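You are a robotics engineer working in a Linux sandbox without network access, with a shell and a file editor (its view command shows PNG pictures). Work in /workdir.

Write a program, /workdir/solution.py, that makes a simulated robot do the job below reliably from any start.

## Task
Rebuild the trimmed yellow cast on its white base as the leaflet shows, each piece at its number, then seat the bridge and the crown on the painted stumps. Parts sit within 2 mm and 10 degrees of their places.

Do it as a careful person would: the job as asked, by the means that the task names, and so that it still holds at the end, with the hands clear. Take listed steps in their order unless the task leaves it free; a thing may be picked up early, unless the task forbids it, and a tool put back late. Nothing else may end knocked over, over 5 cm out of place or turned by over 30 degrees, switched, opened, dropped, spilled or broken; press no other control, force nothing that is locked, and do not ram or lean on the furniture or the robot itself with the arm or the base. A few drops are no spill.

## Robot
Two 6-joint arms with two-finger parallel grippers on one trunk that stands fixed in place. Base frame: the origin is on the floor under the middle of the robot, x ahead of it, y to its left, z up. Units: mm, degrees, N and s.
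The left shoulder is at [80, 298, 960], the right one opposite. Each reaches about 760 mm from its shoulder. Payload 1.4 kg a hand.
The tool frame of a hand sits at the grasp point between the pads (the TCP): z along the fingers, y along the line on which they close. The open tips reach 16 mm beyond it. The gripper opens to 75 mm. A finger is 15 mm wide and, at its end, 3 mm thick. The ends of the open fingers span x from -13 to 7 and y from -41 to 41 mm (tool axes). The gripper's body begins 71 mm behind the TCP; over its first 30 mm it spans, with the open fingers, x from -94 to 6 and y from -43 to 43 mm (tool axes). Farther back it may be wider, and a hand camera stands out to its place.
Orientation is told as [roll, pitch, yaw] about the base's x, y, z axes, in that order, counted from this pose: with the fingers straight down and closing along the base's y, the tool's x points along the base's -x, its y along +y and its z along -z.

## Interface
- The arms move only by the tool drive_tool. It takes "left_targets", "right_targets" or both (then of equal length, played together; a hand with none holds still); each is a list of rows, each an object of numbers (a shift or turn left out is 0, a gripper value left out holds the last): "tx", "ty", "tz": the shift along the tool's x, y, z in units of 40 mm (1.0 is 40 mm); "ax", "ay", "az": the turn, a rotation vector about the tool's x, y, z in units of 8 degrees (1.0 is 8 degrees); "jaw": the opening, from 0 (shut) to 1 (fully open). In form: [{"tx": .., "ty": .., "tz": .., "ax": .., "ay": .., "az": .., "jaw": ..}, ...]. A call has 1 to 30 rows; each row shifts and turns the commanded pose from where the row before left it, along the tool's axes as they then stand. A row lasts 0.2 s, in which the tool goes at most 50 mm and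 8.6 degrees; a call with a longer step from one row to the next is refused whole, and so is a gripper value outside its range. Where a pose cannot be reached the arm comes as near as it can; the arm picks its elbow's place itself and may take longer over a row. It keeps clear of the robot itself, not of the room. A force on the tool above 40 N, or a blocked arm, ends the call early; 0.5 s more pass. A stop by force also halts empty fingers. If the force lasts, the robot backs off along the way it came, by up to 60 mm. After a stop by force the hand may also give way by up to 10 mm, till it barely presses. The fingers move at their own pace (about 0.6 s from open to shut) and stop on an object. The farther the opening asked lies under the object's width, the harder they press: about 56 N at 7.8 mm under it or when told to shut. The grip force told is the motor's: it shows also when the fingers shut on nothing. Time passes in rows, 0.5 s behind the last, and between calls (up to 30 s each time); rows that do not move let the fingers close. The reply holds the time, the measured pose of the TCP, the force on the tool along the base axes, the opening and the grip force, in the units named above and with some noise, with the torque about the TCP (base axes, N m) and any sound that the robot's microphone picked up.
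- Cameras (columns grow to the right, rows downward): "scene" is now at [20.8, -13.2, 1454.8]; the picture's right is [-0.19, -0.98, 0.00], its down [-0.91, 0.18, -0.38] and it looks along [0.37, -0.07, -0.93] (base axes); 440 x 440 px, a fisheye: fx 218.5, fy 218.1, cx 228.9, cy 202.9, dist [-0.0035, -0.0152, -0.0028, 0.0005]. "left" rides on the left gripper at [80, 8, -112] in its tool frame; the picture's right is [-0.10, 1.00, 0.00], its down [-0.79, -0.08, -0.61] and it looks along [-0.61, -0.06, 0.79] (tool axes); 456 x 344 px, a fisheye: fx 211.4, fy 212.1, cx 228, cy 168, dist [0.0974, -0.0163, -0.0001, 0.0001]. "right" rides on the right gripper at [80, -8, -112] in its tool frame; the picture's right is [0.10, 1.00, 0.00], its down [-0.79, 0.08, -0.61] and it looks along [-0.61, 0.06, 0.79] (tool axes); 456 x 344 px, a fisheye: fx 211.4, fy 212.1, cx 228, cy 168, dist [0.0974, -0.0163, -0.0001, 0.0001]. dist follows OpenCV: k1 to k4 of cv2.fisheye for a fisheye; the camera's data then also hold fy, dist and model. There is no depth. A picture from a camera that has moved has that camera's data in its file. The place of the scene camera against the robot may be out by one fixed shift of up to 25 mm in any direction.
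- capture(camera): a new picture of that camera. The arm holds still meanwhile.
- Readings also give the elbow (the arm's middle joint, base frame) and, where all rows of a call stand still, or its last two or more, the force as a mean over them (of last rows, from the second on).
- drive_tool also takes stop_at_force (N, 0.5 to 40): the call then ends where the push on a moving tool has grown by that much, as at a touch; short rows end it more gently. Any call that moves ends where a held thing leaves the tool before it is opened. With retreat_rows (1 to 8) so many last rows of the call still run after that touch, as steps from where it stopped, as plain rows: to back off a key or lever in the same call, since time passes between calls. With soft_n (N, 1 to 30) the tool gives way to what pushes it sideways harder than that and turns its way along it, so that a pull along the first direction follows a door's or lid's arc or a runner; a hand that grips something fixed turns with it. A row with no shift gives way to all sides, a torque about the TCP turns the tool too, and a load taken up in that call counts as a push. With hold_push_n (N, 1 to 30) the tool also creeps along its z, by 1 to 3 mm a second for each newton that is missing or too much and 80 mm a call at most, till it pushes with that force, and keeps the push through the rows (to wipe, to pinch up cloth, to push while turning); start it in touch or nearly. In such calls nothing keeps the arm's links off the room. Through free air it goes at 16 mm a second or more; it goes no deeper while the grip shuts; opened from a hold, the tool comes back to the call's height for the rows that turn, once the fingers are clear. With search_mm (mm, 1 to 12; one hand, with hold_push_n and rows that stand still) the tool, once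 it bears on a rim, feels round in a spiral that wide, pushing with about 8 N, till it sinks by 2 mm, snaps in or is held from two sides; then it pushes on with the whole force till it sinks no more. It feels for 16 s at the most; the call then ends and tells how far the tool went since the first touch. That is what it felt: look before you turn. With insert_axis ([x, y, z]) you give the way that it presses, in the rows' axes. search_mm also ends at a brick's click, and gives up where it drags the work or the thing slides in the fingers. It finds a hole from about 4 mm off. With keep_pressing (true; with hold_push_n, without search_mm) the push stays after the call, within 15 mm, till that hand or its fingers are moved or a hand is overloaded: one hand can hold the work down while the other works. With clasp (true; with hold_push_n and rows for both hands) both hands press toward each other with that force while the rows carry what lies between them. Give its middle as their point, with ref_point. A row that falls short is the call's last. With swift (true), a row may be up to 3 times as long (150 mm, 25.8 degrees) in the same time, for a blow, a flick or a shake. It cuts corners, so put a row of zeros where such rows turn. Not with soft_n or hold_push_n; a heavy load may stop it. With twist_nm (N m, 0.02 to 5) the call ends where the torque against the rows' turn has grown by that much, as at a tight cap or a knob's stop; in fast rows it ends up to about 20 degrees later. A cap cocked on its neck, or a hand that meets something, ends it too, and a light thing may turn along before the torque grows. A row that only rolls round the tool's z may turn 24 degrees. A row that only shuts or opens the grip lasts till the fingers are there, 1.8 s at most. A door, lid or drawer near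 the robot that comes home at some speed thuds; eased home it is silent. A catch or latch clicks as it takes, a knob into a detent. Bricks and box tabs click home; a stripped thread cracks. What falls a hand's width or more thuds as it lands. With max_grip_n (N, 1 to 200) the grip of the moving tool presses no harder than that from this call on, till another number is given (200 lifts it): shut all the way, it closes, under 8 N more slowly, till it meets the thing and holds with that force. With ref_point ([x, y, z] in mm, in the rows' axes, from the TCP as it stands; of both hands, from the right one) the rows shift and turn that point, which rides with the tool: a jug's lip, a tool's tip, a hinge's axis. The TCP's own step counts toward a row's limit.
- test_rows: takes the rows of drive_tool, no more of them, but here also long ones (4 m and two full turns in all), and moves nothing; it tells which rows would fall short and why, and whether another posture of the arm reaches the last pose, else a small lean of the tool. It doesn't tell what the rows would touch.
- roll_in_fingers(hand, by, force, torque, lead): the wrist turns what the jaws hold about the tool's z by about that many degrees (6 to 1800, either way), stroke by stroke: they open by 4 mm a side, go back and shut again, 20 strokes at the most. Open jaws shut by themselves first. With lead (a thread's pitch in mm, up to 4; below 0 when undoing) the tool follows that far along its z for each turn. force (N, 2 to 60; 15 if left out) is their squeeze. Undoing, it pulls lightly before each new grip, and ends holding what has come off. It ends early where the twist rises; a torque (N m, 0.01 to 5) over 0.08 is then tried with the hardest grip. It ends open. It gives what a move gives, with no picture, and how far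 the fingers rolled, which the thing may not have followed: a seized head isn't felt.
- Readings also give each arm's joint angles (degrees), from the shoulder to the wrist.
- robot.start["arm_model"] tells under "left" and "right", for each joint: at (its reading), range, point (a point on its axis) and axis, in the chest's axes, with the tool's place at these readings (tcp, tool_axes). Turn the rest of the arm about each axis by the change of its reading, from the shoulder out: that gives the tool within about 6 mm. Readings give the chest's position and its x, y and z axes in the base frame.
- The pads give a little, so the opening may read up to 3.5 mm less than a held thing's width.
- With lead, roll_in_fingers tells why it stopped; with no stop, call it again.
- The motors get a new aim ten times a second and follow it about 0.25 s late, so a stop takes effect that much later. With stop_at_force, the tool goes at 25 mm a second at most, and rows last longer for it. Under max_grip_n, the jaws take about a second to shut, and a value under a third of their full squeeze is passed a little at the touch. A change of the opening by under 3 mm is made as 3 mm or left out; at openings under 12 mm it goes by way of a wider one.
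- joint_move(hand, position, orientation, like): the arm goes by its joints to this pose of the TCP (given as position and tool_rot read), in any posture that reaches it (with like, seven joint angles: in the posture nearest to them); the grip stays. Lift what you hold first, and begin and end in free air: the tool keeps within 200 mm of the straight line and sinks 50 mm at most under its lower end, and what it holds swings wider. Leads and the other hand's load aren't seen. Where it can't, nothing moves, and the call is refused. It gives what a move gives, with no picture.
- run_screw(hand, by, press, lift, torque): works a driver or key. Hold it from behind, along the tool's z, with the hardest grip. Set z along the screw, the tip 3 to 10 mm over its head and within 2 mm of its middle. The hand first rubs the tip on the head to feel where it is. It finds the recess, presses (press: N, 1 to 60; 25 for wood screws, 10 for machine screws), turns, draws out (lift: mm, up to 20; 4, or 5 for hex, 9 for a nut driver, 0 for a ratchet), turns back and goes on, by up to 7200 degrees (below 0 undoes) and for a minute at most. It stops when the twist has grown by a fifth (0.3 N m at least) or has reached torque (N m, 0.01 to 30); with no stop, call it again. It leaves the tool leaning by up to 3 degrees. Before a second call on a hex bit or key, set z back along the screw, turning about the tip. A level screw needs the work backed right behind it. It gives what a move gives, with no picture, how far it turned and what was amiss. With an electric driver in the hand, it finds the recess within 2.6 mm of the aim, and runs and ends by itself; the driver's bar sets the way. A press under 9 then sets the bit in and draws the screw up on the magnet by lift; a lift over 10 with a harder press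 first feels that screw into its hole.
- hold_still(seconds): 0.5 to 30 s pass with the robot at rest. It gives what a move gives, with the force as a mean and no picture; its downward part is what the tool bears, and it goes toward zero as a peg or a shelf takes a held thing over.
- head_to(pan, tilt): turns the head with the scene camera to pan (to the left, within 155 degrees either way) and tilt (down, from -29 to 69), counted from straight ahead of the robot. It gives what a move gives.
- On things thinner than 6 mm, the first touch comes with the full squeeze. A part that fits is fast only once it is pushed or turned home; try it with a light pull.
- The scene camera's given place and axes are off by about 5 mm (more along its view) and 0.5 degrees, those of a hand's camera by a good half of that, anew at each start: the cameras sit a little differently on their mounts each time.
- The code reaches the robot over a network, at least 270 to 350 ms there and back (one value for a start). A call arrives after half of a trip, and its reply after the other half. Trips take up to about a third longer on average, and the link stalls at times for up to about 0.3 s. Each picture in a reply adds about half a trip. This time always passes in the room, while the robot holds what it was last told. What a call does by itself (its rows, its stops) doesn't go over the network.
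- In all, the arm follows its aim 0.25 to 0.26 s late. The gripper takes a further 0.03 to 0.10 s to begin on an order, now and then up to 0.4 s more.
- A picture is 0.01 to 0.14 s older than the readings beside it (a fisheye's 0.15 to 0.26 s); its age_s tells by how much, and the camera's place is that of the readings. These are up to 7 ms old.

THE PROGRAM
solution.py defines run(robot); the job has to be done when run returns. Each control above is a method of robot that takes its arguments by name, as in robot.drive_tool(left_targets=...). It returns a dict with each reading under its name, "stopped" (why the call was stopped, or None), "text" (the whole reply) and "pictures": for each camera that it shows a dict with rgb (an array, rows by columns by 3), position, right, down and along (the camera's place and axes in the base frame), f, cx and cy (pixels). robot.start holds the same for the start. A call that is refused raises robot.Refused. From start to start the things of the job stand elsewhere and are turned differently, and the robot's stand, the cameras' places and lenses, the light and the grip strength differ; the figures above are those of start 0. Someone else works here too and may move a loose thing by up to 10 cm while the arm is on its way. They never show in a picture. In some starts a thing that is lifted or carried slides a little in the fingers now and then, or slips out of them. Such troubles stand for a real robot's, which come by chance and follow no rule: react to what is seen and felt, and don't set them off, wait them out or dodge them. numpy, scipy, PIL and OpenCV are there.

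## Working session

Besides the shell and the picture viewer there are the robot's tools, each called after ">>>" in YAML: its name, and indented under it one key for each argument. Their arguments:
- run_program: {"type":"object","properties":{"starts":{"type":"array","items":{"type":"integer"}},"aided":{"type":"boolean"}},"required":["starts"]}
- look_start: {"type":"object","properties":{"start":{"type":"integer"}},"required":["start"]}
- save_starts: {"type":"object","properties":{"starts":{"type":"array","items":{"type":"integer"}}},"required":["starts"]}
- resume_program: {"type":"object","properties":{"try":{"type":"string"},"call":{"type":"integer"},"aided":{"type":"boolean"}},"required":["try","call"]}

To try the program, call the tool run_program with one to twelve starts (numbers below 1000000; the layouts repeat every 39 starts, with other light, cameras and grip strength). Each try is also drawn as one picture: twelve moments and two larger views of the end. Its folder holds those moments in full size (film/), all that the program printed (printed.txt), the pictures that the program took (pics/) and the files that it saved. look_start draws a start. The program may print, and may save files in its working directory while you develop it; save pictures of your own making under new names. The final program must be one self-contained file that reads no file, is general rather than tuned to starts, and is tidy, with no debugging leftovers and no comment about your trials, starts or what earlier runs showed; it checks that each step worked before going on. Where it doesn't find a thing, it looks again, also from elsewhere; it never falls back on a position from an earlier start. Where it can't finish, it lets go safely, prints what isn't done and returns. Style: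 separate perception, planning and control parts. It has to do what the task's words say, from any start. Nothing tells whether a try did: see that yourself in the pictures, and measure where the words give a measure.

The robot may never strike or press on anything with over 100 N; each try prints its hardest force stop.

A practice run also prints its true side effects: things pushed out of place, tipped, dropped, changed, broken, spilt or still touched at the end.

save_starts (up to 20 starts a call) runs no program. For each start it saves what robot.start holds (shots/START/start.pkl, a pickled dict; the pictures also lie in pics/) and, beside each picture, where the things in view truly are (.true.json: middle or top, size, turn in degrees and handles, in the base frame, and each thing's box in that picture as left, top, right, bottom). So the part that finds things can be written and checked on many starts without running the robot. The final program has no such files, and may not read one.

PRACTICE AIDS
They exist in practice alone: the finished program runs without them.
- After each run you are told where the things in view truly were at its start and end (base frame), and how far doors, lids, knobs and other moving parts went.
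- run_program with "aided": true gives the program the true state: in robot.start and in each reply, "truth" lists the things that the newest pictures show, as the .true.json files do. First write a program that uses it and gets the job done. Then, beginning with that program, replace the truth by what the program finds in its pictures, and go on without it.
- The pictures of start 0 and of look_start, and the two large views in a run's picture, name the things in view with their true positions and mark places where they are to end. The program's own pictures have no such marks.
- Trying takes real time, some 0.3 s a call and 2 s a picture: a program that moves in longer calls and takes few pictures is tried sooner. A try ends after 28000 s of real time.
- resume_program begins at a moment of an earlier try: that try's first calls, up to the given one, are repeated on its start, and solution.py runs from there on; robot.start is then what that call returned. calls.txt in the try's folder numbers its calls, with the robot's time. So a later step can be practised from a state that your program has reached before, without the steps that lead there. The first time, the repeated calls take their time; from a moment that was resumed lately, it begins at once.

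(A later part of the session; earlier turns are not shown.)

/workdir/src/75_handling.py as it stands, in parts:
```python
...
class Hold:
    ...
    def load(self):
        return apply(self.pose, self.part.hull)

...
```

```bash
cd /workdir; cat src/75_handling.py src/80_run.py; cat dev/harness.py dev/exp_run.py dev/mk.py dev/ed.py dev/env.py
```

```text
# ======================================================================================
# Control: picking parts up, putting them down and seating them.
# ======================================================================================

@dataclass
class Hold:
    """A part in a hand: the grip that was meant, its pose in the tool's frame, and the opening that was read on it."""
    arm: Arm
    part: Part
    grip: np.ndarray
    pose: np.ndarray
    opening: float
    doubt: float

    @property
    def load(self):
        return apply(self.pose, self.part.hull)

    @property
    def foot(self):
        """The middle of the part's lower end, in the tool's frame."""
        return apply(self.pose, (0, 0, -self.part.foot))

    def tool_for(self, pose):
        return pose @ inverse(self.pose)


class Aim:
    """How far a held part's foot may truly be from where it is seen, given where it came to bear.

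    Places are in the seat's frame, with z the height over being home. The sight of the foot errs
    mostly along the line of sight; a landing beside the hole tells by how much.
    """

    def __init__(self, part, sight, doubt):
        self.entry, self.window = part.entry, 1.0 if part.foot else 0.75
        random = np.random.default_rng(0)
        errors = random.normal(size=(6000, 1)) * doubt * sight + random.normal(size=(6000, 3)) * (0.5, 0.5, 0.4)
        self.errors = errors * np.where(random.random((6000, 1)) < 0.2, 2.0, 1.0)
        self.belief = np.ones(len(errors)) / len(errors)
        self.lead = np.zeros(2)

    @property
    def place(self):
        """Where the foot had best be seen as it meets the hole."""
        marks = np.arange(-6, 6.1, 0.2)
        chances = ndimage.gaussian_filter(np.histogram2d(*-self.errors[:, :2].T, marks, weights=self.belief)[0], 3)
        cell = np.unravel_index(chances.argmax(), chances.shape)
        return np.r_[marks[list(cell)] + 0.1, self.entry - self.belief @ self.errors[:, 2]]

    def weigh(self, seen):
        """The belief after the foot was seen to bear somewhere."""
        true = seen + self.errors
        over = np.exp(-(np.linalg.norm(true[:, :2], axis=1) / (self.window + 0.15)) ** 4)
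        height = true[:, 2] - self.entry
        on_top = np.exp(-0.5 * (height / 0.5) ** 2) / 1.25
        sunk = ((height < 0) & (true[:, 2] > -0.8)) / (self.entry + 0.8)
        belief = self.belief * (over * (0.75 * sunk + 0.25 * on_top) + (1 - over) * (0.8 * on_top + 0.02 * sunk)
                                + 0.02 * (height > 0) + 1e-4)
        return belief / belief.sum()

    def height(self, seen):
        """How high over its home the part likely is."""
        return seen[2] + self.weigh(seen) @ self.errors[:, 2]

    def missed(self, seen, aimed):
        self.lead = np.clip(0.8 * self.lead + 0.3 * np.clip(aimed[:2] - seen[:2], -2, 2), -2, 2)
        self.belief = self.weigh(seen)


class Handler(Workplace):
    GRIP_FORCE = 25.0

    def __init__(self, robot):
        super().__init__(robot)
        self.hold = None

    def sight(self, arm, find, reach, doubt):
        """Looks at a loose part. Returns its find, and its pose as this very view has it."""
        view = replace(self.view(arm, find.part), shaded=True)
        if find.floor is None:
            base = self.base_in(view, self.room.base, (find.part.shape, find.pose), 3.5)
            return find, base @ inverse(self.room.base) @ find.pose
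        patch = Patch(find.seen_in(view), find.part.material, find.middle, reach)
        seen, fit = refit(find, [view], [patch], 4, doubt, 5)
        shot(arm, view, 'sight', [(find.part, fit.pose)], score=seen.score, support=fit.support, d=change_between(find.pose, fit.pose)) #DEV
        if seen.score < 0.6:
            self.room.lose(find.part, find.middle)
            raise Trouble("the %s is not where it was" % find.part.name)
        self.room.loose[find.part] = seen
        return seen, turned_to(fit.pose, seen.pose, find.part.middle)

    def feel_floor(self, arm, find, tool, opening):
        """Touches down beside a part with the open fingers, if there is room, to learn the height of what bears it."""
        if find.floor is not None:
            tool = lifted(tool, find.floor - tip_heights(tool, opening - PICK_PLAY))
            body, tips = self.room.clearance(lifted(tool, 4), opening, find.part)
            if body > 11 and tips > 1 and arm.kinematics.margin(arm.calibration.joints_for(tool)) > 2 and arm.lower(tool):
                off = tip_heights(arm.tool, opening - PICK_PLAY) - find.floor + 0.3
                if off > 8:
                    raise Trouble("the fingers do not get down beside the %s" % find.part.name)
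                return off
        return None

    def pick(self, find, arm, grip):
        """Takes a part with a grip and lifts it clear."""
        part, opening = find.part, grip.widths + PICK_PLAY
        tool = find.pose @ grip.poses
        rise = hover_rise(tool, part, find.pose)
        arm.jaw = opening / FULL_OPENING
        self.travel(arm, arm.calibration.joints_for(lifted(tool, rise)))
        arm.reset_command()
        planned, (find, pose) = find, self.sight(arm, find, 14, 2.5)
        if np.any(np.greater(separation(planned.pose, find.pose), (12, 15))):
            raise Trouble("the %s has been moved" % part.name)

        def goal():
            tool = pose @ grip.poses
            return turned_to(tool, arm.tool, PAD_MIDDLE) if separation(tool, arm.tool)[1] < 3.5 else tool

        for _ in range(3):
            arm.slide(lifted(goal(), rise - 10))
            find, pose = self.sight(arm, find, 6, 2.0)
            if np.linalg.norm(arm.miss(goal(), PAD_MIDDLE)[:2]) < 3:
                break
        off = self.feel_floor(arm, find, goal(), opening)
        if off is not None:
            find, pose = self.sight(arm, find.raised(off), 6, 0.5)
        arm.slide(goal(), 5)
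        closing = unit(arm.tool[:3, 1] * [1, 1, 0])
        axes = np.array([closing, np.cross(closing, (0, 0, 1)), (0, 0, 1)])
        allowed = np.array([2.0, 1.4, 1.2] if part in PIECES and lean(find.pose) < 1 else [2.0, 1.2, 0.8])
        for tries in range(7):
            find, pose = self.sight(arm, find, 5, 1.5 if off is None else 0.5)
            miss = arm.miss(goal(), PAD_MIDDLE)
            excess = np.abs(axes @ miss[:3] / allowed).max()
            if excess < 1 + 0.15 * tries or tries == 6:
                break
            arm.nudge(miss, PAD_MIDDLE, (1, 1, 1.5, 0.25, 0.25, 0.25))
        if excess > 2.2:
            raise Trouble("the fingers do not get to the %s" % part.name)
        held = squared(inverse(arm.tool) @ pose, grip.poses)
        arm.set_fingers(0, 7, max_grip_n=self.GRIP_FORCE)
        say('pick', part.name, arm.hand, 'tilt', round(np.degrees(np.arcsin(tool[2, 0]))), 'off', off and round(off, 1), 'tries', tries, (axes@miss[:3]).round(1), 'w', round(grip.widths, 1), arm.opening, 'sc %.2f' % find.score) #DEV
        del self.room.loose[part]
        if not -4 < arm.opening - grip.widths < 1.5:
            self.room.loose[part] = find
            raise Trouble("the fingers do not hold the %s as meant" % part.name)
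        self.hold = Hold(arm, part, grip.poses, held, arm.opening, 3.0 if off is None else 1.5)
        arm.rise(13, 4)
        arm.rise(24 - 10 * (not find.racked))
        self.hold.pose = self.watch_hold(self.view(arm))

    def watch_hold(self, view, cast=None):
        """Checks the held part in a view. Returns its pose in the tool's frame."""
        hold = self.hold
        if hold.arm.opening < hold.opening - 3.5:
            raise Trouble("the %s has left the fingers" % hold.part.name)
        bodies = [] if cast is None else [(cast_shape(tuple(self.room.seated)), cast)]
        local = in_frame(replace(view, shaded=True), hold.arm.tool, bodies)
        fit, score, slid = track_held(local, hold.part, hold.pose, -hold.arm.tool[2, :3])
        shot(hold.arm, view, 'held', [(hold.part, hold.arm.tool @ fit.pose)], cast=cast, seated=list(self.room.seated), score=score, support=fit.support, held=hold.pose, d=change_between(hold.pose, fit.pose)) #DEV
        if slid:
            say('slid', fmt(change_between(hold.pose, fit.pose))) #DEV
            hold.pose, hold.doubt = fit.pose, 3.0
        return fit.pose

    def let_go(self, play):
        """Opens the fingers by some play, and draws them up and away."""
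        hold, self.hold = self.hold, None
        hold.arm.relax()
        hold.arm.set_fingers(hold.opening + 1 + play)
        hold.arm.rise(hover_rise(hold.arm.tool, hold.part, hold.arm.tool @ hold.pose))

    def put_down(self, pose):
        """Sets the held part on the bench at a pose, and takes the hand's weight off it before letting go."""
        hold, arm = self.hold, self.hold.arm
        self.travel(arm, arm.calibration.joints_for(lifted(hold.tool_for(pose), 28)), hold.load)
        arm.reset_command()
        self.watch_hold(self.view(arm))
        hold.pose = squared(hold.pose, hold.grip)
        arm.slide(lifted(hold.tool_for(pose), 7))
        if not arm.lower(hold.tool_for(shift(*(arm.tool @ hold.pose - pose)[:2, 3], 0) @ pose)):
            raise Trouble("the %s does not meet the bench" % hold.part.name)
        point = hold.load[apply(arm.tool, hold.load)[:, 2].argmin()]
        free = lifted(turned_to(arm.tool, hold.tool_for(pose), point), 1.3)
        for tries in range(6):
            miss = arm.miss(free, point)
            if abs(miss[2]) < 0.9 + 0.1 * tries and np.linalg.norm(miss[3:5]) < 0.6 + 0.1 * tries:
                break
            arm.nudge(miss, point, (0.1, 0.1, 1, 1, 1, 0.1))
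        find = Find(hold.part, pose).moved_to(arm.tool @ hold.pose)
        say('put', round(lean(pose)), tries, fmt(change_between(pose, arm.tool @ hold.pose)), miss[2].round(1)); self.watch_hold(self.view(arm)) #DEV
        self.let_go(PICK_PLAY - 2)
        self.room.loose[find.part] = find
        self.room.map_heights()
        self.sight(arm, find, 8, 2.5)

    def base_in(self, view, guess, body, play):
        """The base's pose as a view has it, in which one more body may hide it."""
        fit = follow_base(in_frame(view, np.eye(4), [body]), guess, self.room.seated, play)
        note(kind='base', support=fit.support, evidence=fit.evidence, d=change_between(guess, fit.pose)) #DEV
        if fit.support < 0.5:
            shot(self.active, view, 'lost', [], cast=guess, seated=list(self.room.seated), support=fit.support) #DEV
            raise BaseMoved("the base is not where it was")
        return fit.pose

    def watch_seat(self, base, play=2.5):
        """Looks at the held part and the base. Returns the base's pose as this view has it, and the part's in the tool."""
        hold, view = self.hold, self.view(self.hold.arm)
        base = self.base_in(view, base, (hold.part.shape, hold.arm.tool @ hold.pose), play)
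        return base, self.watch_hold(view, base)

    def approach_seat(self, beside):
        """Brings the held part to just over a place beside its seat. Returns what watch_seat does."""
        hold, arm, part = self.hold, self.hold.arm, self.hold.part
        hover = Planner.SEAT_HOVER + part.foot - part.seat[2, 3]
        over = self.room.base @ part.seat @ shift(*beside, hover)
        self.travel(arm, arm.calibration.joints_for(hold.tool_for(over)), hold.load)
        arm.reset_command()
        base, held = self.watch_seat(self.room.base, 4.0)
        if separation(base, self.room.base)[0] > 6:
            self.room.base = shift(*base[:2, 3], BENCH + BASE_HEIGHT) @ turn("z", heading(base))
        for height in (part.entry + 13, part.entry + 4):
            for _ in range(3):
                before, goal = hold.pose, part.seat @ shift(*beside, height)
                arm.slide(base @ goal @ inverse(held), 6)
                base, held = self.watch_seat(base)
                miss = arm.miss(base @ goal @ inverse(held), hold.foot)
                if np.linalg.norm(miss[:2]) < 3 and np.linalg.norm(miss[3:]) < 2.5 and hold.pose is before:
                    break
        return base, held

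    def insert(self):
        """Touches the held part down beside its seat, pecks it in and presses it home."""
        hold, arm, part = self.hold, self.hold.arm, self.hold.part
        beside = landing_beside(part, self.room.seated)
        base, held = self.approach_seat(beside)

        def seen():
            return apply(inverse(base @ part.seat) @ arm.tool @ held, (0, 0, -part.foot)) + [0, 0, part.foot]

        sight = unit((inverse(base @ part.seat) @ arm.tool)[:3, :3] @ (hold.foot - arm.calibration.mount[:3, 3]))
        aim, aimed, bearing, pose = Aim(part, sight, hold.doubt), np.r_[beside, part.entry], False, hold.pose
        line = '' #DEV
        for _ in range(20):
            arm.peck(arm.miss(base @ part.seat @ shift(*aimed + [*aim.lead, 0]) @ inverse(held), hold.foot), hold.foot, bearing)
            base, held = self.watch_seat(base)
            if hold.pose is not pose:
                aim, pose = Aim(part, sight, hold.doubt), hold.pose
            bearing = True
            line += ' %s' % seen().round(1) #DEV
            if aim.height(seen()) < part.entry - 1.0:
                for force in (6, 11, 16):
                    before = seen()[2]
                    arm.press(force, hold.foot)
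                    base, held = self.watch_seat(base)
                    line += ' P%s' % seen().round(1) #DEV
                    if force > 6 and (aim.height(seen()) < 0.8 or before - seen()[2] < 0.4):
                        break
                tips = apply(inverse(base) @ arm.tool, PAD_CORNERS)[:, 2].min()
                deep = aim.height(seen()) < (0.5 if tips > 2 else 0.65) * part.entry
                if deep and np.linalg.norm(seen()[:2] - aim.place[:2]) < 2.5:
                    say('in', line, 'aim', aim.place.round(1), 'h %.1f' % aim.height(seen()), fmt(to_twist(inverse(base @ part.seat) @ arm.tool @ held))[3:]) #DEV
                    return self.let_go(RELEASE_PLAY - 1)
                aim.missed(seen(), seen())
                arm.relax()
                arm.rise(aim.place[2] + 3 - seen()[2], 4)
                base, held = self.watch_seat(base)
                bearing = False
            else:
                aim.missed(seen(), aimed)
            aimed = aim.place
        say('out', line) #DEV
        raise Trouble("the %s does not go in" % part.name)

    def side_view(self, part, others=()):
        """A near, low view of a part's seat, from another side than the other views."""
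        seat = self.room.base @ part.seat
        point = apply(seat, (0, 0, 4))
        sides = [unit(view.camera[:3, 3] - point) for view in others]
        return self.close_view(point, lambda d: 2 * np.abs(d[..., 2] - 0.5) + 0.7 * np.maximum(0.7 + d @ seat[:3, 1], 0)
                               + sum(2 * np.maximum(d @ side - 0.5, 0) for side in sides))

    def push_home(self, part):
        """Presses on top of a part in its seat with the shut fingers."""
        room, corners = self.room, part.shape.corners
        top = np.r_[0, 0, corners[np.linalg.norm(corners[:, :2], axis=1) < 6, 2].max()]
        tools = upright_tool(*(a.ravel() for a in np.meshgrid(np.arange(0, 360, 15), np.arange(-40, 21, 8))))
        points = np.c_[np.clip(-40 * tools[:, 2, 0], -5, 6), np.zeros(len(tools)), np.full(len(tools), 16.0)]
        tools[:, :3, 3] = apply(room.base @ part.seat, top) - np.einsum("nij,nj->ni", tools[:, :3, :3], points)
        costs = reach_costs([arm.calibration for arm in self.arms], tools, (0, 25)) + 2 * (1 + tools[:, 2, 2])
        add_crowding(room, part, costs, tools, np.zeros(len(tools)), -0.5, 2.5)
        index, best = np.unravel_index(costs.argmin(), costs.shape)
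        if not np.isfinite(costs[index, best]):
            raise Trouble("no hand can press on the %s" % part.name)
        arm, tool, base = self.arms[index], inverse(room.base) @ tools[best], room.base
        arm.jaw = 0.0
        self.travel(arm, arm.calibration.joints_for(lifted(base @ tool, 25)))
        arm.reset_command()
        for height in (12, 7):
            base = follow_base(self.view(arm), base, set_in_order(room.seated + [part]), 3).pose
            arm.slide(lifted(base @ tool, height))
        if arm.lower(base @ tool):
            arm.press(12, points[best], 0.6)
            arm.relax()
        arm.rise(25)

    def check_seat(self, part):
        """Makes sure that a part sits right, pressing it home if it is high; else it counts as loose again."""
        room, views, pushes = self.room, [], 0
        while True:
            views.append(self.side_view(part, views))
            offset, score = fit_seated(views, room.base, part, room.seated)
            shot(self.active, views[-1], 'check', [(part, room.base @ part.seat @ offset)], cast=room.base, seated=list(room.seated), score=score, d=to_twist(offset)) #DEV
            say('check', fmt(to_twist(offset)), round(score, 2)) #DEV
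            height, angle = offset[2, 3], separation(np.eye(4), offset)[1]
            if score > 0.85 and height < (1.8 if pushes else 1.1) and angle < 7:
                room.seated = set_in_order(room.seated + [part])
                return
            if len(views) > 1:
                if score < 0.85 or height > part.entry - 1 or angle > 15 or pushes == 2:
                    break
                self.push_home(part)
                views, pushes = [], pushes + 1
        room.seated = [other for other in room.seated if other is not part]
        room.lose(part, (room.base @ part.seat)[:3, 3])
        if score > 0.85:
            room.loose[part] = Find(part, room.base @ part.seat @ offset, floor=None)
        raise Trouble("the %s does not sit right" % part.name)


# ======================================================================================
# The job.
# ======================================================================================

class Job(Handler):
    def get_ready(self):
        self.overview()
        self.calibrate()
        self.survey()
        self.find_parts()

    def recover(self, trouble):
        """Draws the working hand clear after a step that went wrong, with its part if it still has it."""
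        arm, hold = self.active, self.hold
        if arm is not None:
            arm.reset_command()
            if hold is not None and arm.opening < hold.opening - 3.5:
                self.hold = None
                self.room.lose(hold.part, arm.tool[:3, 3])
            if self.hold is None and 3 < arm.opening < 45 and arm.jaw == 0:
                arm.set_fingers(arm.opening + RELEASE_PLAY)
            lowest = apply(arm.tool, PAD_CORNERS if self.hold is None else hold.load)[:, 2].min()
            floor = BENCH + (BASE_HEIGHT + 33 if self.room.from_base(arm.tool[:3, 3] * [1, 1, 0]) < 25 else 48)
            if lowest < floor - 3:
                arm.rise(floor - lowest)
        if isinstance(trouble, BaseMoved):
            self.find_cast()
            self.room.map_heights()

    def place(self, part):
        """Takes a part to its seat, changing the grip on the way or beginning again as often as need be."""
        shunned, stuck = [], False
        for _ in range(12):
            try:
                find = None if self.hold else self.room.loose.get(part) or self.seek(part)
                planner = Planner(part, self.room, [arm.calibration for arm in self.arms], shunned)
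                if find:
                    index, grip = planner.first_grip(find)
                    shunned.append((index, grip.poses))
                    self.pick(find, self.arms[index], grip)
                hold = self.hold
                stage = planner.destination(self.arms.index(hold.arm), squared(hold.pose, hold.grip), hold.opening + 1, hold.arm.tool[:3, 3], stuck)
                if stage is None:
                    stuck = True
                    self.insert()
                    stuck = False
                    return self.check_seat(part)
                stuck = False
                self.put_down(stage)
            except Hopeless:
                raise
            except Trouble as trouble:
                print("Trouble:", trouble)
                say(); budget() #DEV
                stuck = stuck and self.hold is not None and not isinstance(trouble, BaseMoved)
                self.recover(trouble)
        raise Trouble("the %s could not be seated" % part.name)


import pickle, sys, types, base64, zlib, time, traceback
np.set_printoptions(suppress=True, precision=2, linewidth=200)
PROXY=None; LOG=[]
def get_proxy(): return PROXY
class Proxy:
    def __init__(self, robot):
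        global PROXY
        self.r=robot; self.n=0; self.start=robot.start; self.Refused=robot.Refused; PROXY=self; self.last=robot.start
        m=types.ModuleType(__name__); m.__dict__.update(globals()); sys.modules[__name__]=m
    def __reduce__(self): return (get_proxy,())
    def __getattr__(self,name):
        if name.startswith('__'): raise AttributeError(name)
        def call(**k):
            self.n+=1; self.last=getattr(self.r,name)(**k); return self.last
        return call
def checkpoint(name,*state):
    pickle.dump((PROXY.n,pickle.dumps(state)),open('ck_%s.pkl'%name,'wb')); print('CK',name,PROXY.n)
def restore():
    n,s=pickle.loads(zlib.decompress(base64.b64decode(CK))); PROXY.n=n; return pickle.loads(s)
def note(**k): LOG.append(dict(k,call=PROXY.n))
def save_log(): pickle.dump(LOG,open('log.pkl','wb'))
def snap(arm,**k):
    p=arm.look(); note(kind='pic',hand=arm.hand,camera=p.camera,joints=p.joints,tool=arm.tool,opening=arm.opening,**k); return p
def _by_name(name): return [p for p in PARTS if p.name==name][0]
Part.__reduce__=lambda self:(_by_name,(self.name,))

def fmt(c): return (np.asarray(c)*[1,1,1,57.3,57.3,57.3]).round(1)
def say(*a): print(PROXY.n,*[re.sub(r' +',' ',str(x)).replace('[ ','[').replace(' ]',']') for x in a])
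import re
def shot(arm,view,what,parts,**k):
    p=view.picture; note(kind='shot',what=what,hand=arm.hand,rgb=cv2.imencode('.png',np.uint8(np.clip(p.rgb,0,255)))[1],camera=view.camera,opening=arm.opening,tool=arm.tool,joints=arm.joints,parts=parts,focal=p.focal,centre=p.centre,dist=p.distortion,truth=PROXY.last.get('truth'),**k)
TROUBLES=[]
def budget():
    TROUBLES.append(1)
    if len(TROUBLES)>=LIMIT: raise RuntimeError('too many troubles')
LIMIT=5
def run(robot):
    robot=Proxy(robot); t0=time.process_time()
    try:
        if CK: w,=restore(); w.room.__dict__.setdefault("last_seen",{})
        else:
            w=Job(robot); w.get_ready(); checkpoint('0',w)
            say([(p.name[:5],round(float(f.score),2),round(lean(f.pose)),'R'*int(f.racked)) for p,f in w.room.loose.items()])
        for k,part in enumerate(PARTS):
            if part not in w.room.seated:
                w.place(part); checkpoint(str(k+1),w)
        w.park(w.active)
    except Exception: print(traceback.format_exc()[-900:])
    finally: save_log(); say('cpu',round(time.process_time()-t0))
import sys,glob,base64,zlib,ast,pickle
s=''.join(open(f).read() for f in sorted(glob.glob('/workdir/src/*.py')))
if len(sys.argv)>1: s+=open('/workdir/dev/harness.py').read()
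else: s=''.join(l for l in s.splitlines(True) if not l.rstrip().endswith('#DEV'))
ck=None
for a in sys.argv[1:]:
    if a.endswith('.pkl'):
        b=open(a,'rb').read(); ck=base64.b64encode(zlib.compress(b)).decode(); print('resume at call',pickle.loads(b)[0])
    else: s+='\n'+open(a).read()
if len(sys.argv)>1: s+='\nCK=%r\n'%ck
ast.parse(s); open('/workdir/solution.py','w').write(s); print(s.count('\n'),'lines')
def sub(f,*pairs):
    s=open('/workdir/src/'+f).read()
    for a,b in zip(pairs[::2],pairs[1::2]):
        assert s.count(a)==1,(f,a,s.count(a)); s=s.replace(a,b)
    open('/workdir/src/'+f,'w').write(s)
def cut(f,a,b,new):
    s=open('/workdir/src/'+f).read(); i=s.index(a); j=s.index(b,i) if b else len(s)
    open('/workdir/src/'+f,'w').write(s[:i]+new+s[j:])
import glob,pickle,json,sys,time
for _f in sorted(glob.glob('/workdir/src/*.py')): exec(compile(open(_f).read(),_f,'exec'))
np.set_printoptions(suppress=True,precision=2,linewidth=200)
def loadpic(f,white=(1,1,1)):
    d=json.load(open(f[:-4]+'.json')); d['rgb']=cv2.imread(f)[...,::-1]
    return Picture(d,white)
def things(s):
    th={}
    for c in ['scene','left','right']:
        for t in json.load(open(f'/workdir/shots/{s}/pics/000_{c}.true.json'))['things']: th[t['name']]=t
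    return th
def draw(view,bodies,size=360,half=None,rot=True,text='',ticks=True,centre=None):
    pic=view.picture
    uv=pic.pixels(apply(inverse(view.camera)@bodies[0][1],bodies[0][0].corners))
    c=(uv.min(0)+uv.max(0))/2 if centre is None else np.array(centre,float); half=half or max(14,np.ptp(uv,axis=0).max()*0.62); k=size/2/half; sg=-1 if rot else 1
    g=(np.arange(size)-size/2+.5)/k*sg
    im=pic.sample(np.stack(np.meshgrid(g+c[0],g+c[1]),-1),interpolation=cv2.INTER_CUBIC)
    im=np.clip(im*235/max(1,np.percentile(im,99.5)),0,255).astype(np.uint8)[...,::-1].copy()
    to=lambda p:tuple(np.int32(((p-c)*k*sg+size/2-.5)*16))
    for sh,T in bodies:
        e=Edges(view,sh,T,2)
        if not len(e.index): continue
        gap,sure,tot=e.misses(T,0.8)
        for p,n,gp,t,f in zip(e.pixels,e.normal,gap,tot,e.faint):
            col=(255,0,255) if t<0.2 else (255,200,0) if f else (0,0,255)
            cv2.circle(im,to(p),14,col,-1,cv2.LINE_AA,4)
            if t>0.2 and ticks: cv2.line(im,to(p),to(p+n*gp*3),(0,255,0),1,cv2.LINE_AA,4)
    cv2.putText(im,text,(3,13),0,.42,(0,255,255),1,cv2.LINE_AA)
    return im
def sheet(ims,cols,out='/workdir/dev/a.png'):
    ims=list(ims)
    while len(ims)%cols: ims.append(np.zeros_like(ims[0]))
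    cv2.imwrite(out,np.vstack([np.hstack(ims[i:i+cols]) for i in range(0,len(ims),cols)]))
sys.modules['<run_path>']=sys.modules['__main__']
def get_proxy(): return None
def loadck(f): return pickle.loads(pickle.load(open(f,'rb'))[1])
def loadlog(d):
    L=pickle.load(open(d+'/log.pkl','rb'))
    for e in L:
        if e.get('kind')=='pic':
            fs=sorted(glob.glob(d+'/pics/*_%s.png'%e['hand'])); e['dir']=d
    return L
def logpic(e):
    d=json.load(open('/workdir/shots/0/pics/000_left.json')); d['rgb']=e['rgb']; p=Picture(d); p.camera=e['camera']; p.joints=e['joints']; p.opening=e['opening']; return p
def whole(p,scale=1):
    return cv2.resize(np.uint8(np.clip(p.rgb,0,255))[::-1,::-1,::-1],None,fx=scale,fy=scale,interpolation=cv2.INTER_AREA)

def note(**k): pass
def _by_name(name): return [p for p in PARTS if p.name==name][0]
def say(*a): pass
def shot(*a,**k): pass
def fmt(c): return (np.asarray(c)*[1,1,1,57.3,57.3,57.3]).round(1)
def budget(): pass
```

```bash
cd /workdir; ls runs/028_start4 runs/028_start4/film; cat runs/028_start4/printed.txt | tail -40; cat dev/sv.py dev/tr.py dev/t_plan.py dev/fit4.py; python -c "
import json
for s in [0,4,7]:
    th={}
    for c in ['scene','left','right']:
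        for t in json.load(open(f'shots/{s}/pics/000_{c}.true.json'))['things']: th[t['name']]=t
    print(s)
    for n,t in th.items(): print('  ',{k:v for k,v in t.items() if k!='box'})
" | head -30
```

```text
runs/028_start4:
calls.txt
ck_4.pkl
film
film.png
log.pkl
pics
printed.txt
solution.py

runs/028_start4/film:
00_496s.png
01_524s.png
02_524s.png
03_554s.png
04_584s.png
05_618s.png
06_618s.png
07_651s.png
08_686s.png
09_722s.png
10_722s.png
11_749s.png
266 pick short front piece left tilt 0 off 1.2 tries 1 [0. 0.7 -0.3] w 15.3 15.0 sc 1.29
286 in  [3.1 -4.1 12.2] [0.9 0.2 12.2] [-1.3 -0.9 6.8] P[-1. -0.4 2.6] P[-1.2 -0. 2.5] aim [-1.1 0.1 12.] h 0.3 [1.7 1.5 1.5]
291 check [0.1 -0. -0. 0.5 1.3 0.3] 1.11
CK 4 291
300 pick long front piece right tilt -8 off None tries 0 [0.1 -0.4 0.8] w 15.5 14.6 sc 1.35
313 put 0 4 [0.1 -0.4 3.3 0.1 -0. 0.3] -0.7
Trouble: the long front piece is not where it was
318
Trouble: no grip takes the long front piece to its seat
336
Trouble: no grip takes the long front piece to its seat
337
Trouble: no grip takes the long front piece to its seat
338
Trouble: no grip takes the long front piece to its seat
339
index, grip = planner.first_grip(find)
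                  ~~~~~~~~~~~~~~~~~~^^^^^^
  File "solution.py", line 1689, in first_grip
    return self.solve(find.middle, choose)
           ~~~~~~~~~~^^^^^^^^^^^^^^^^^^^^^
  File "solution.py", line 1676, in solve
    raise Trouble("no grip takes the %s to its seat" % self.part.name)
<run_path>.Trouble: no grip takes the long front piece to its seat

During handling of the above exception, another exception occurred:

Traceback (most recent call last):
  File "solution.py", line 2593, in run
    w.place(part); checkpoint(str(k+1),w)
    ~~~~~~~^^^^^^
  File "solution.py", line 2541, in place
    say(); budget() #DEV
           ~~~~~~^^
  File "solution.py", line 2581, in budget
    if len(TROUBLES)>=LIMIT: raise RuntimeError('too many troubles')
                             ^^^^^^^^^^^^^^^^^^^^^^^^^^^^^^^^^^^^^^^
RuntimeError: too many troubles

339 cpu 22
exec(open('/workdir/dev/env.py').read())
def logview(e):
    d=json.load(open('/workdir/shots/0/pics/000_left.json')); d['rgb']=cv2.imdecode(e['rgb'],1); p=Picture(d)
    p.focal,p.centre,p.distortion,p.camera,p.joints,p.opening=e['focal'],e['centre'],e['dist'],e['camera'],e['joints'],e['opening']
    return View(p,p.camera,[(fingers(e['opening']),e['tool'])])
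def shots(d,lo=0,hi=1e9,what=None):
    return [e for e in pickle.load(open(d+'/log.pkl','rb')) if e['kind']=='shot' and lo<=e['call']<=hi and (what is None or e['what'] in what)]
def tile(e,size=300,half=50):
    v=logview(e); bodies=[(p.shape,T) for p,T in e['parts']]
    if e.get('cast') is not None: bodies.append((cast_shape(tuple(e['seated'])),e['cast']))
    c=v.picture.project(apply(e['parts'][0][1],e['parts'][0][0].middle)) if e['parts'] else None
    own=v.others; ims=None
    v.others=own+bodies[1:]+bodies[:1]
    return draw(v,bodies+own,size,half if c is not None else None,text='%d %s %s'%(e['call'],e['what'],' '.join('%.2f'%e[k] for k in('score','support') if k in e)),ticks=False,centre=c)
if sys.argv[0].endswith('sv.py'):
    d=glob.glob('/workdir/runs/%s*'%sys.argv[1])[0]; a=sys.argv[2:]
    E=shots(d,float(a[0]) if a else 0,float(a[1]) if len(a)>1 else 1e9,a[2].split(',') if len(a)>2 and a[2]!='-' else None)
    n=int(a[3]) if len(a)>3 else 15
    E=[E[k] for k in np.unique(np.linspace(0,len(E)-1,n).round().astype(int))]
    sheet([tile(e,half=float(a[4]) if len(a)>4 else 50) for e in E],min(5,len(E)))
exec(open('/workdir/dev/sv.py').read())
def true_pose(e,part):
    t=[t for t in e['truth'] or [] if t['name'].endswith(part.name)]
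    return t[0] if t else None
def table(d,lo=0,hi=1e9,what=None):
  for e in shots(d,lo,hi,what):
    if not e['parts']: continue
    p,T=e['parts'][0]; t=true_pose(e,p); b=[x for x in e['truth'] or [] if 'cast base' in x['name']]
    row='%d %s %-6s'%(e['call'],e['what'],p.name[:6])
    if e.get('cast') is not None and b and t:
        B=shift(*b[0]['centre'][:2],794)@turn('z',b[0]['yaw'])
        row+=' est %s true %s base err %s'%((apply(inverse(e['cast']@p.seat)@T,p.middle)-p.middle).round(1),(apply(inverse(B@p.seat),t['centre'])-p.middle).round(1),fmt(change_between(B,e['cast'])))
    elif t: row+=' err %s'%(apply(T,p.middle)-t['centre']).round(1)
    print(re.sub(' +',' ',row),'tilt',round(lean(T)),t and t['tilt'],'%.2f'%e.get('score',e.get('support')))
import re
if sys.argv[0].endswith('tr.py'):
    a=sys.argv; table(glob.glob('/workdir/runs/%s*'%a[1])[0],float(a[2]),float(a[3]),a[4].split(',') if len(a)>4 else None)
exec(open('/workdir/dev/env.py').read())
w,=loadck(sys.argv[1]); room=w.room; room.survey.__dict__.setdefault("cleared",np.full(GRID.shape[:2],CLUTTER)); cals=[a.calibration for a in w.arms]
for p in PARTS:
    if p in room.seated: continue
    if p not in room.loose: room.seated.append(p); continue
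    grips_of(p); f=room.loose[p]; t=time.time(); row=p.name
    try:
      for it in range(3):
        pl=Planner(p,room,cals); i,g=pl.first_grip(f); T=f.pose@g.poses; del room.loose[p]
        d=pl.destination(i,inverse(g.poses),g.widths,T[:3,3]); row+=' | arm%d tilt %d c%.1f w%.0f pad %s'%(i,np.degrees(np.arcsin(T[2,0])),g.costs,g.widths,apply(g.poses,PAD_MIDDLE).round())
        if d is None: row+=' seat tilt %d c%.1f'%(np.degrees(np.arcsin(g.poses[2,0])),pl.seat_costs(Grips(g.poses[None],np.array([g.widths]),np.zeros(1)))[i,0]); break
        row+=' stage %s lean %d tilt %d'%(d[:2,3].round(),lean(d),np.degrees(np.arcsin((d@g.poses)[2,0]))); f=room.loose[p]=Find(p,d)
    except Trouble as e: row+=str(e)
    room.seated.append(p); print(' '.join(row.split()),'%.1fs'%(time.time()-t))
exec(open('/workdir/dev/sv.py').read().split("if sys.argv[0]")[0])
src=open('/workdir/dev/pm.py').read(); exec(src[src.index('def fit_params'):])
def params():
    p={}
    for i in range(7): p['a%d'%i],p['b%d'%i]=CUTS[i]+SAW_GAP/2,CUTS[i+1]-SAW_GAP/2
    for n,sec in dict(D=DIE_SECTION,G=GAP_SECTION,M=GUM_SECTION).items():
        for k,(y,z) in enumerate(sec):
            if k>1: p['%sy%d'%(n,k)]=y
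            if k>0: p['%sz%d'%(n,k)]=z
    p['bulge']=0.
    for k,t in enumerate(TEETH):
        for n,v in zip('pwdh',t): p['T%s%d'%(n,k)]=v
    for n,peg in dict(s=SMALL_PEG,l=LARGE_PEG).items():
        for k in(0,1):
            for m,v in zip('loi',peg[k]): p['P%s%s%d'%(n,m,k)]=v
    p['peg']=PEG_LENGTH; p['sh']=STUMP_FOOT+STUMP_HEIGHT
    for n,i in(('r',0),('b',2)):
        for k in(0,1): p['S%sw%d'%(n,k)],p['S%sd%d'%(n,k)]=STUMPS[i][1+k]
    return p
def make(p,index):
    own=inverse(arch_pose(PEG_PLACES[index])); start,end=p['a%d'%index],p['b%d'%index]
    teeth=[(side*p['Tp%d'%k],(p['Tw%d'%k],p['Td%d'%k],p['Th%d'%k],*t[4:])) for k,t in enumerate(TEETH) for side in(-1,1) if CUTS[index]<side*t[0]<CUTS[index+1] and index not in STUMPS]
    n='D' if index in STUMPS else 'M' if teeth else 'G'
    half=[(p.get('%sy%d'%(n,k),7),p.get('%sz%d'%(n,k),0)) for k in range(3 if n=='D' else 4)]
    section=[(0,side*y-(p['bulge'] if side<0 and len(teeth)>1 else 0),z) for y,z in half for side in(-1,1)]
    slices=[apply(own@arch_pose(s),section) for s in np.linspace(start,end,max(1,len(teeth))+1)]
    parts=[(np.vstack(pair),'yellow') for pair in zip(slices,slices[1:])]
    parts+=[(apply(own@arch_pose(s),tooth(*size)),'yellow') for s,size in teeth]
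    n='l' if len(teeth)>1 else 's'
    parts.append(([(side*p['P%s%s%d'%(n,m,k)]/2,y*p['P%sl%d'%(n,k)]/2,z) for k,z in((0,.3),(1,-p['peg'])) for y,m in((-1,'o'),(1,'i')) for side in(-1,1)],'yellow'))
    if index in STUMPS:
        n='b' if index==2 else 'r'
        parts.append((np.vstack([oblong(p['S%sw%d'%(n,k)],p['S%sd%d'%(n,k)],z) for k,z in((0,p['Dz2']-.1),(1,p['sh']))]),STUMPS[index][0]))
    return parts
def gather(runs,keys,per=14):
  items=[]
  for d in runs:
    for e in shots(d):
        if not e['parts']: continue
        part=_by_name(e['parts'][0][0].name); T=e['parts'][0][1]
        if PARTS.index(part) not in keys or e.get('score',0)<1.0: continue
        v=logview(e); v.shaded=e['what']!='check'; prior=information(3,2); exp=T
        if e.get('cast') is not None:
            others=[_by_name(q.name) for q in e['seated'] if q.name!=part.name]
            fit=follow_base(in_frame(v,np.eye(4),[(part.shape,T)]),e['cast'],others,3.5); v.others=v.others+[(cast_shape(tuple(others)),fit.pose)]
            if e['what']=='check':
                t=[t for t in e['truth'] if t['name'].endswith(part.name)]
                if fit.support<.6 or not t or abs(t[0]['centre'][2]-(794+part.seat[2,3]+part.middle[2]))>.9: continue
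                T=exp=fit.pose@part.seat; prior=information((.15,.15,.05),.7)
        elif e['what']=='sight' and abs(T[2,3]-BENCH-part.racked)<2.5+1.5 and lean(T)<5 and T[2,3]-BENCH>12.3: v.others=v.others+[(part.rack,T)]
        items.append(dict(key=PARTS.index(part),view=v,pose=T,expected=exp,prior=prior,what=e['what'],w=1 if e['what']=='check' else .4))
  rng=np.random.default_rng(0); out=[]
  for k in keys:
    for what in('check','held','sight'):
        some=[it for it in items if it['key']==k and it['what']==what]; out+=[some[i] for i in rng.permutation(len(some))[:per]]
  return out
if sys.argv[0].endswith('fit4.py'):
    keys=eval(sys.argv[2]); items=gather([d for r in sys.argv[1].split(',') for d in glob.glob('runs/%s*'%r)],keys); print(len(items),sum(it['what']=='check' for it in items))
    p0=params(); p=fit_params(p0,list(p0),items,make,(2,2,2),verbose=False)
    print(' '.join('%s %.2f%+.2f'%(n,p0[n],p[n]-p0[n]) for n in p if abs(p[n]-p0[n])>.06)); pickle.dump(p,open('dev/p4.pkl','wb'))
    for k in keys:
        its=[it for it in items if it['key']==k]; print(k,np.ptp(Shape(make(p,k)).corners,axis=0).round(2),'support %.2f'%np.mean([it['support'] for it in its]),'moved',np.mean([change_between(it['expected'],it['pose'])[:3] for it in its if it['what']!='check'],0).round(1))
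0
   {'name': 'white cast base', 'centre': [465.0, 83.0, 767.0], 'size': [100.0, 100.0, 54.0], 'yaw': -34.0, 'tilt': 0, 'foot_top_z': [740.0, 794.0]}
   {'name': 'gap piece', 'centre': [518.0, 201.0, 751.0], 'size': [11.0, 14.0, 22.0], 'yaw': -60.0, 'tilt': 0, 'foot_top_z': [740.0, 762.0]}
   {'name': 'blue die', 'centre': [478.0, 254.0, 754.0], 'size': [8.0, 14.0, 28.0], 'yaw': 89.0, 'tilt': 0, 'foot_top_z': [740.0, 768.0]}
   {'name': 'short front piece', 'centre': [363.0, 137.0, 760.0], 'size': [31.0, 16.0, 31.0], 'yaw': -41.0, 'tilt': 0, 'foot_top_z': [745.0, 776.0]}
   {'name': 'long front piece', 'centre': [358.0, 9.0, 755.0], 'size': [38.0, 18.0, 31.0], 'yaw': 125.0, 'tilt': 0, 'foot_top_z': [740.0, 771.0]}
   {'name': 'green die', 'centre': [274.0, 50.0, 754.0], 'size': [11.0, 14.0, 28.0], 'yaw': 173.0, 'tilt': 0, 'foot_top_z': [740.0, 768.0]}
   {'name': 'molar piece', 'centre': [435.0, -38.0, 745.0], 'size': [10.0, 14.0, 31.0], 'yaw': 65.0, 'tilt': 90, 'foot_top_z': [740.0, 750.0]}
   {'name': 'porcelain bridge', 'centre': [412.0, 196.0, 766.0], 'size': [28.0, 11.0, 9.0], 'yaw': -41.0, 'tilt': 0, 'foot_top_z': [762.0, 771.0]}
   {'name': 'wooden die rack', 'centre': [589.0, 34.0, 753.0], 'size': [48.0, 190.0, 27.0], 'yaw': -46.0, 'tilt': 0, 'foot_top_z': [740.0, 767.0]}
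   {'name': 'bur stand', 'centre': [603.0, -130.0, 751.0], 'size': [138.0, 40.0, 22.0], 'yaw': -45.0, 'tilt': 0, 'foot_top_z': [740.0, 762.0]}
   {'name': 'cast leaflet', 'centre': [703.0, 215.0, 873.0], 'size': [420.0, 193.0, 265.0], 'yaw': -45.0, 'tilt': 0, 'foot_top_z': [740.0, 1005.0]}
   {'name': 'black sanding drum', 'centre': [669.0, -25.0, 767.0], 'size': [14.0, 14.0, 48.0], 'yaw': -45.0, 'tilt': 1, 'foot_top_z': [743.0, 791.0]}
4
   {'name': 'white cast base', 'centre': [463.0, 97.0, 767.0], 'size': [100.0, 100.0, 54.0], 'yaw': -54.0, 'tilt': 0, 'foot_top_z': [740.0, 794.0]}
   {'name': 'red die', 'centre': [631.0, 73.0, 754.0], 'size': [10.0, 14.0, 28.0], 'yaw': -141.0, 'tilt': 0, 'foot_top_z': [740.0, 768.0]}
   {'name': 'gap piece', 'centre': [580.0, 115.0, 751.0], 'size': [11.0, 14.0, 22.0], 'yaw': -67.0, 'tilt': 0, 'foot_top_z': [740.0, 762.0]}
   {'name': 'short front piece', 'centre': [364.0, 153.0, 760.0], 'size': [31.0, 16.0, 31.0], 'yaw': -43.0, 'tilt': 0, 'foot_top_z': [745.0, 776.0]}
   {'name': 'long front piece', 'centre': [509.0, -133.0, 755.0], 'size': [38.0, 18.0, 31.0], 'yaw': -120.0, 'tilt': 0, 'foot_top_z': [740.0, 771.0]}
   {'name': 'green die', 'centre': [328.0, 43.0, 754.0], 'size': [11.0, 14.0, 28.0], 'yaw': 167.0, 'tilt': 0, 'foot_top_z': [740.0, 768.0]}
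   {'name': 'molar piece', 'centre': [557.0, -181.0, 745.0], 'size': [10.0, 14.0, 31.0], 'yaw': -16.0, 'tilt': 90, 'foot_top_z': [740.0, 750.0]}
   {'name': 'porcelain bridge', 'centre': [414.0, 210.0, 766.0], 'size': [28.0, 11.0, 9.0], 'yaw': -43.0, 'tilt': 0, 'foot_top_z': [762.0, 771.0]}
   {'name': 'wooden die rack', 'centre': [528.0, -25.0, 753.0], 'size': [48.0, 190.0, 27.0], 'yaw': -50.0, 'tilt': 0, 'foot_top_z': [740.0, 767.0]}
   {'name': 'cast leaflet', 'centre': [671.0, 234.0, 873.0], 'size': [420.0, 193.0, 265.0], 'yaw': -38.0, 'tilt': 0, 'foot_top_z': [740.0, 1005.0]}
7
   {'name': 'white cast base', 'centre': [542.0, 2.0, 767.0], 'size': [100.0, 100.0, 54.0], 'yaw': -66.0, 'tilt': 0, 'foot_top_z': [740.0, 794.0]}
   {'name': 'red die', 'centre': [504.0, -100.0, 754.0], 'size': [10.0, 14.0, 28.0], 'yaw': -145.0, 'tilt': 0, 'foot_top_z': [740.0, 768.0]}
   {'name': 'gap piece', 'centre': [504.0, 111.0, 751.0], 'size': [11.0, 14.0, 22.0], 'yaw': 125.0, 'tilt': 0, 'foot_top_z': [740.0, 762.0]}
   {'name': 'blue die', 'centre': [454.0, -101.0, 754.0], 'size': [8.0, 14.0, 28.0], 'yaw': -40.0, 'tilt': 0, 'foot_top_z': [740.0, 768.0]}
   {'name': 'short front piece', 'centre': [415.0, 29.0, 760.0], 'size': [31.0, 16.0, 31.0], 'yaw': -46.0, 'tilt': 0, 'foot_top_z': [745.0, 776.0]}
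```

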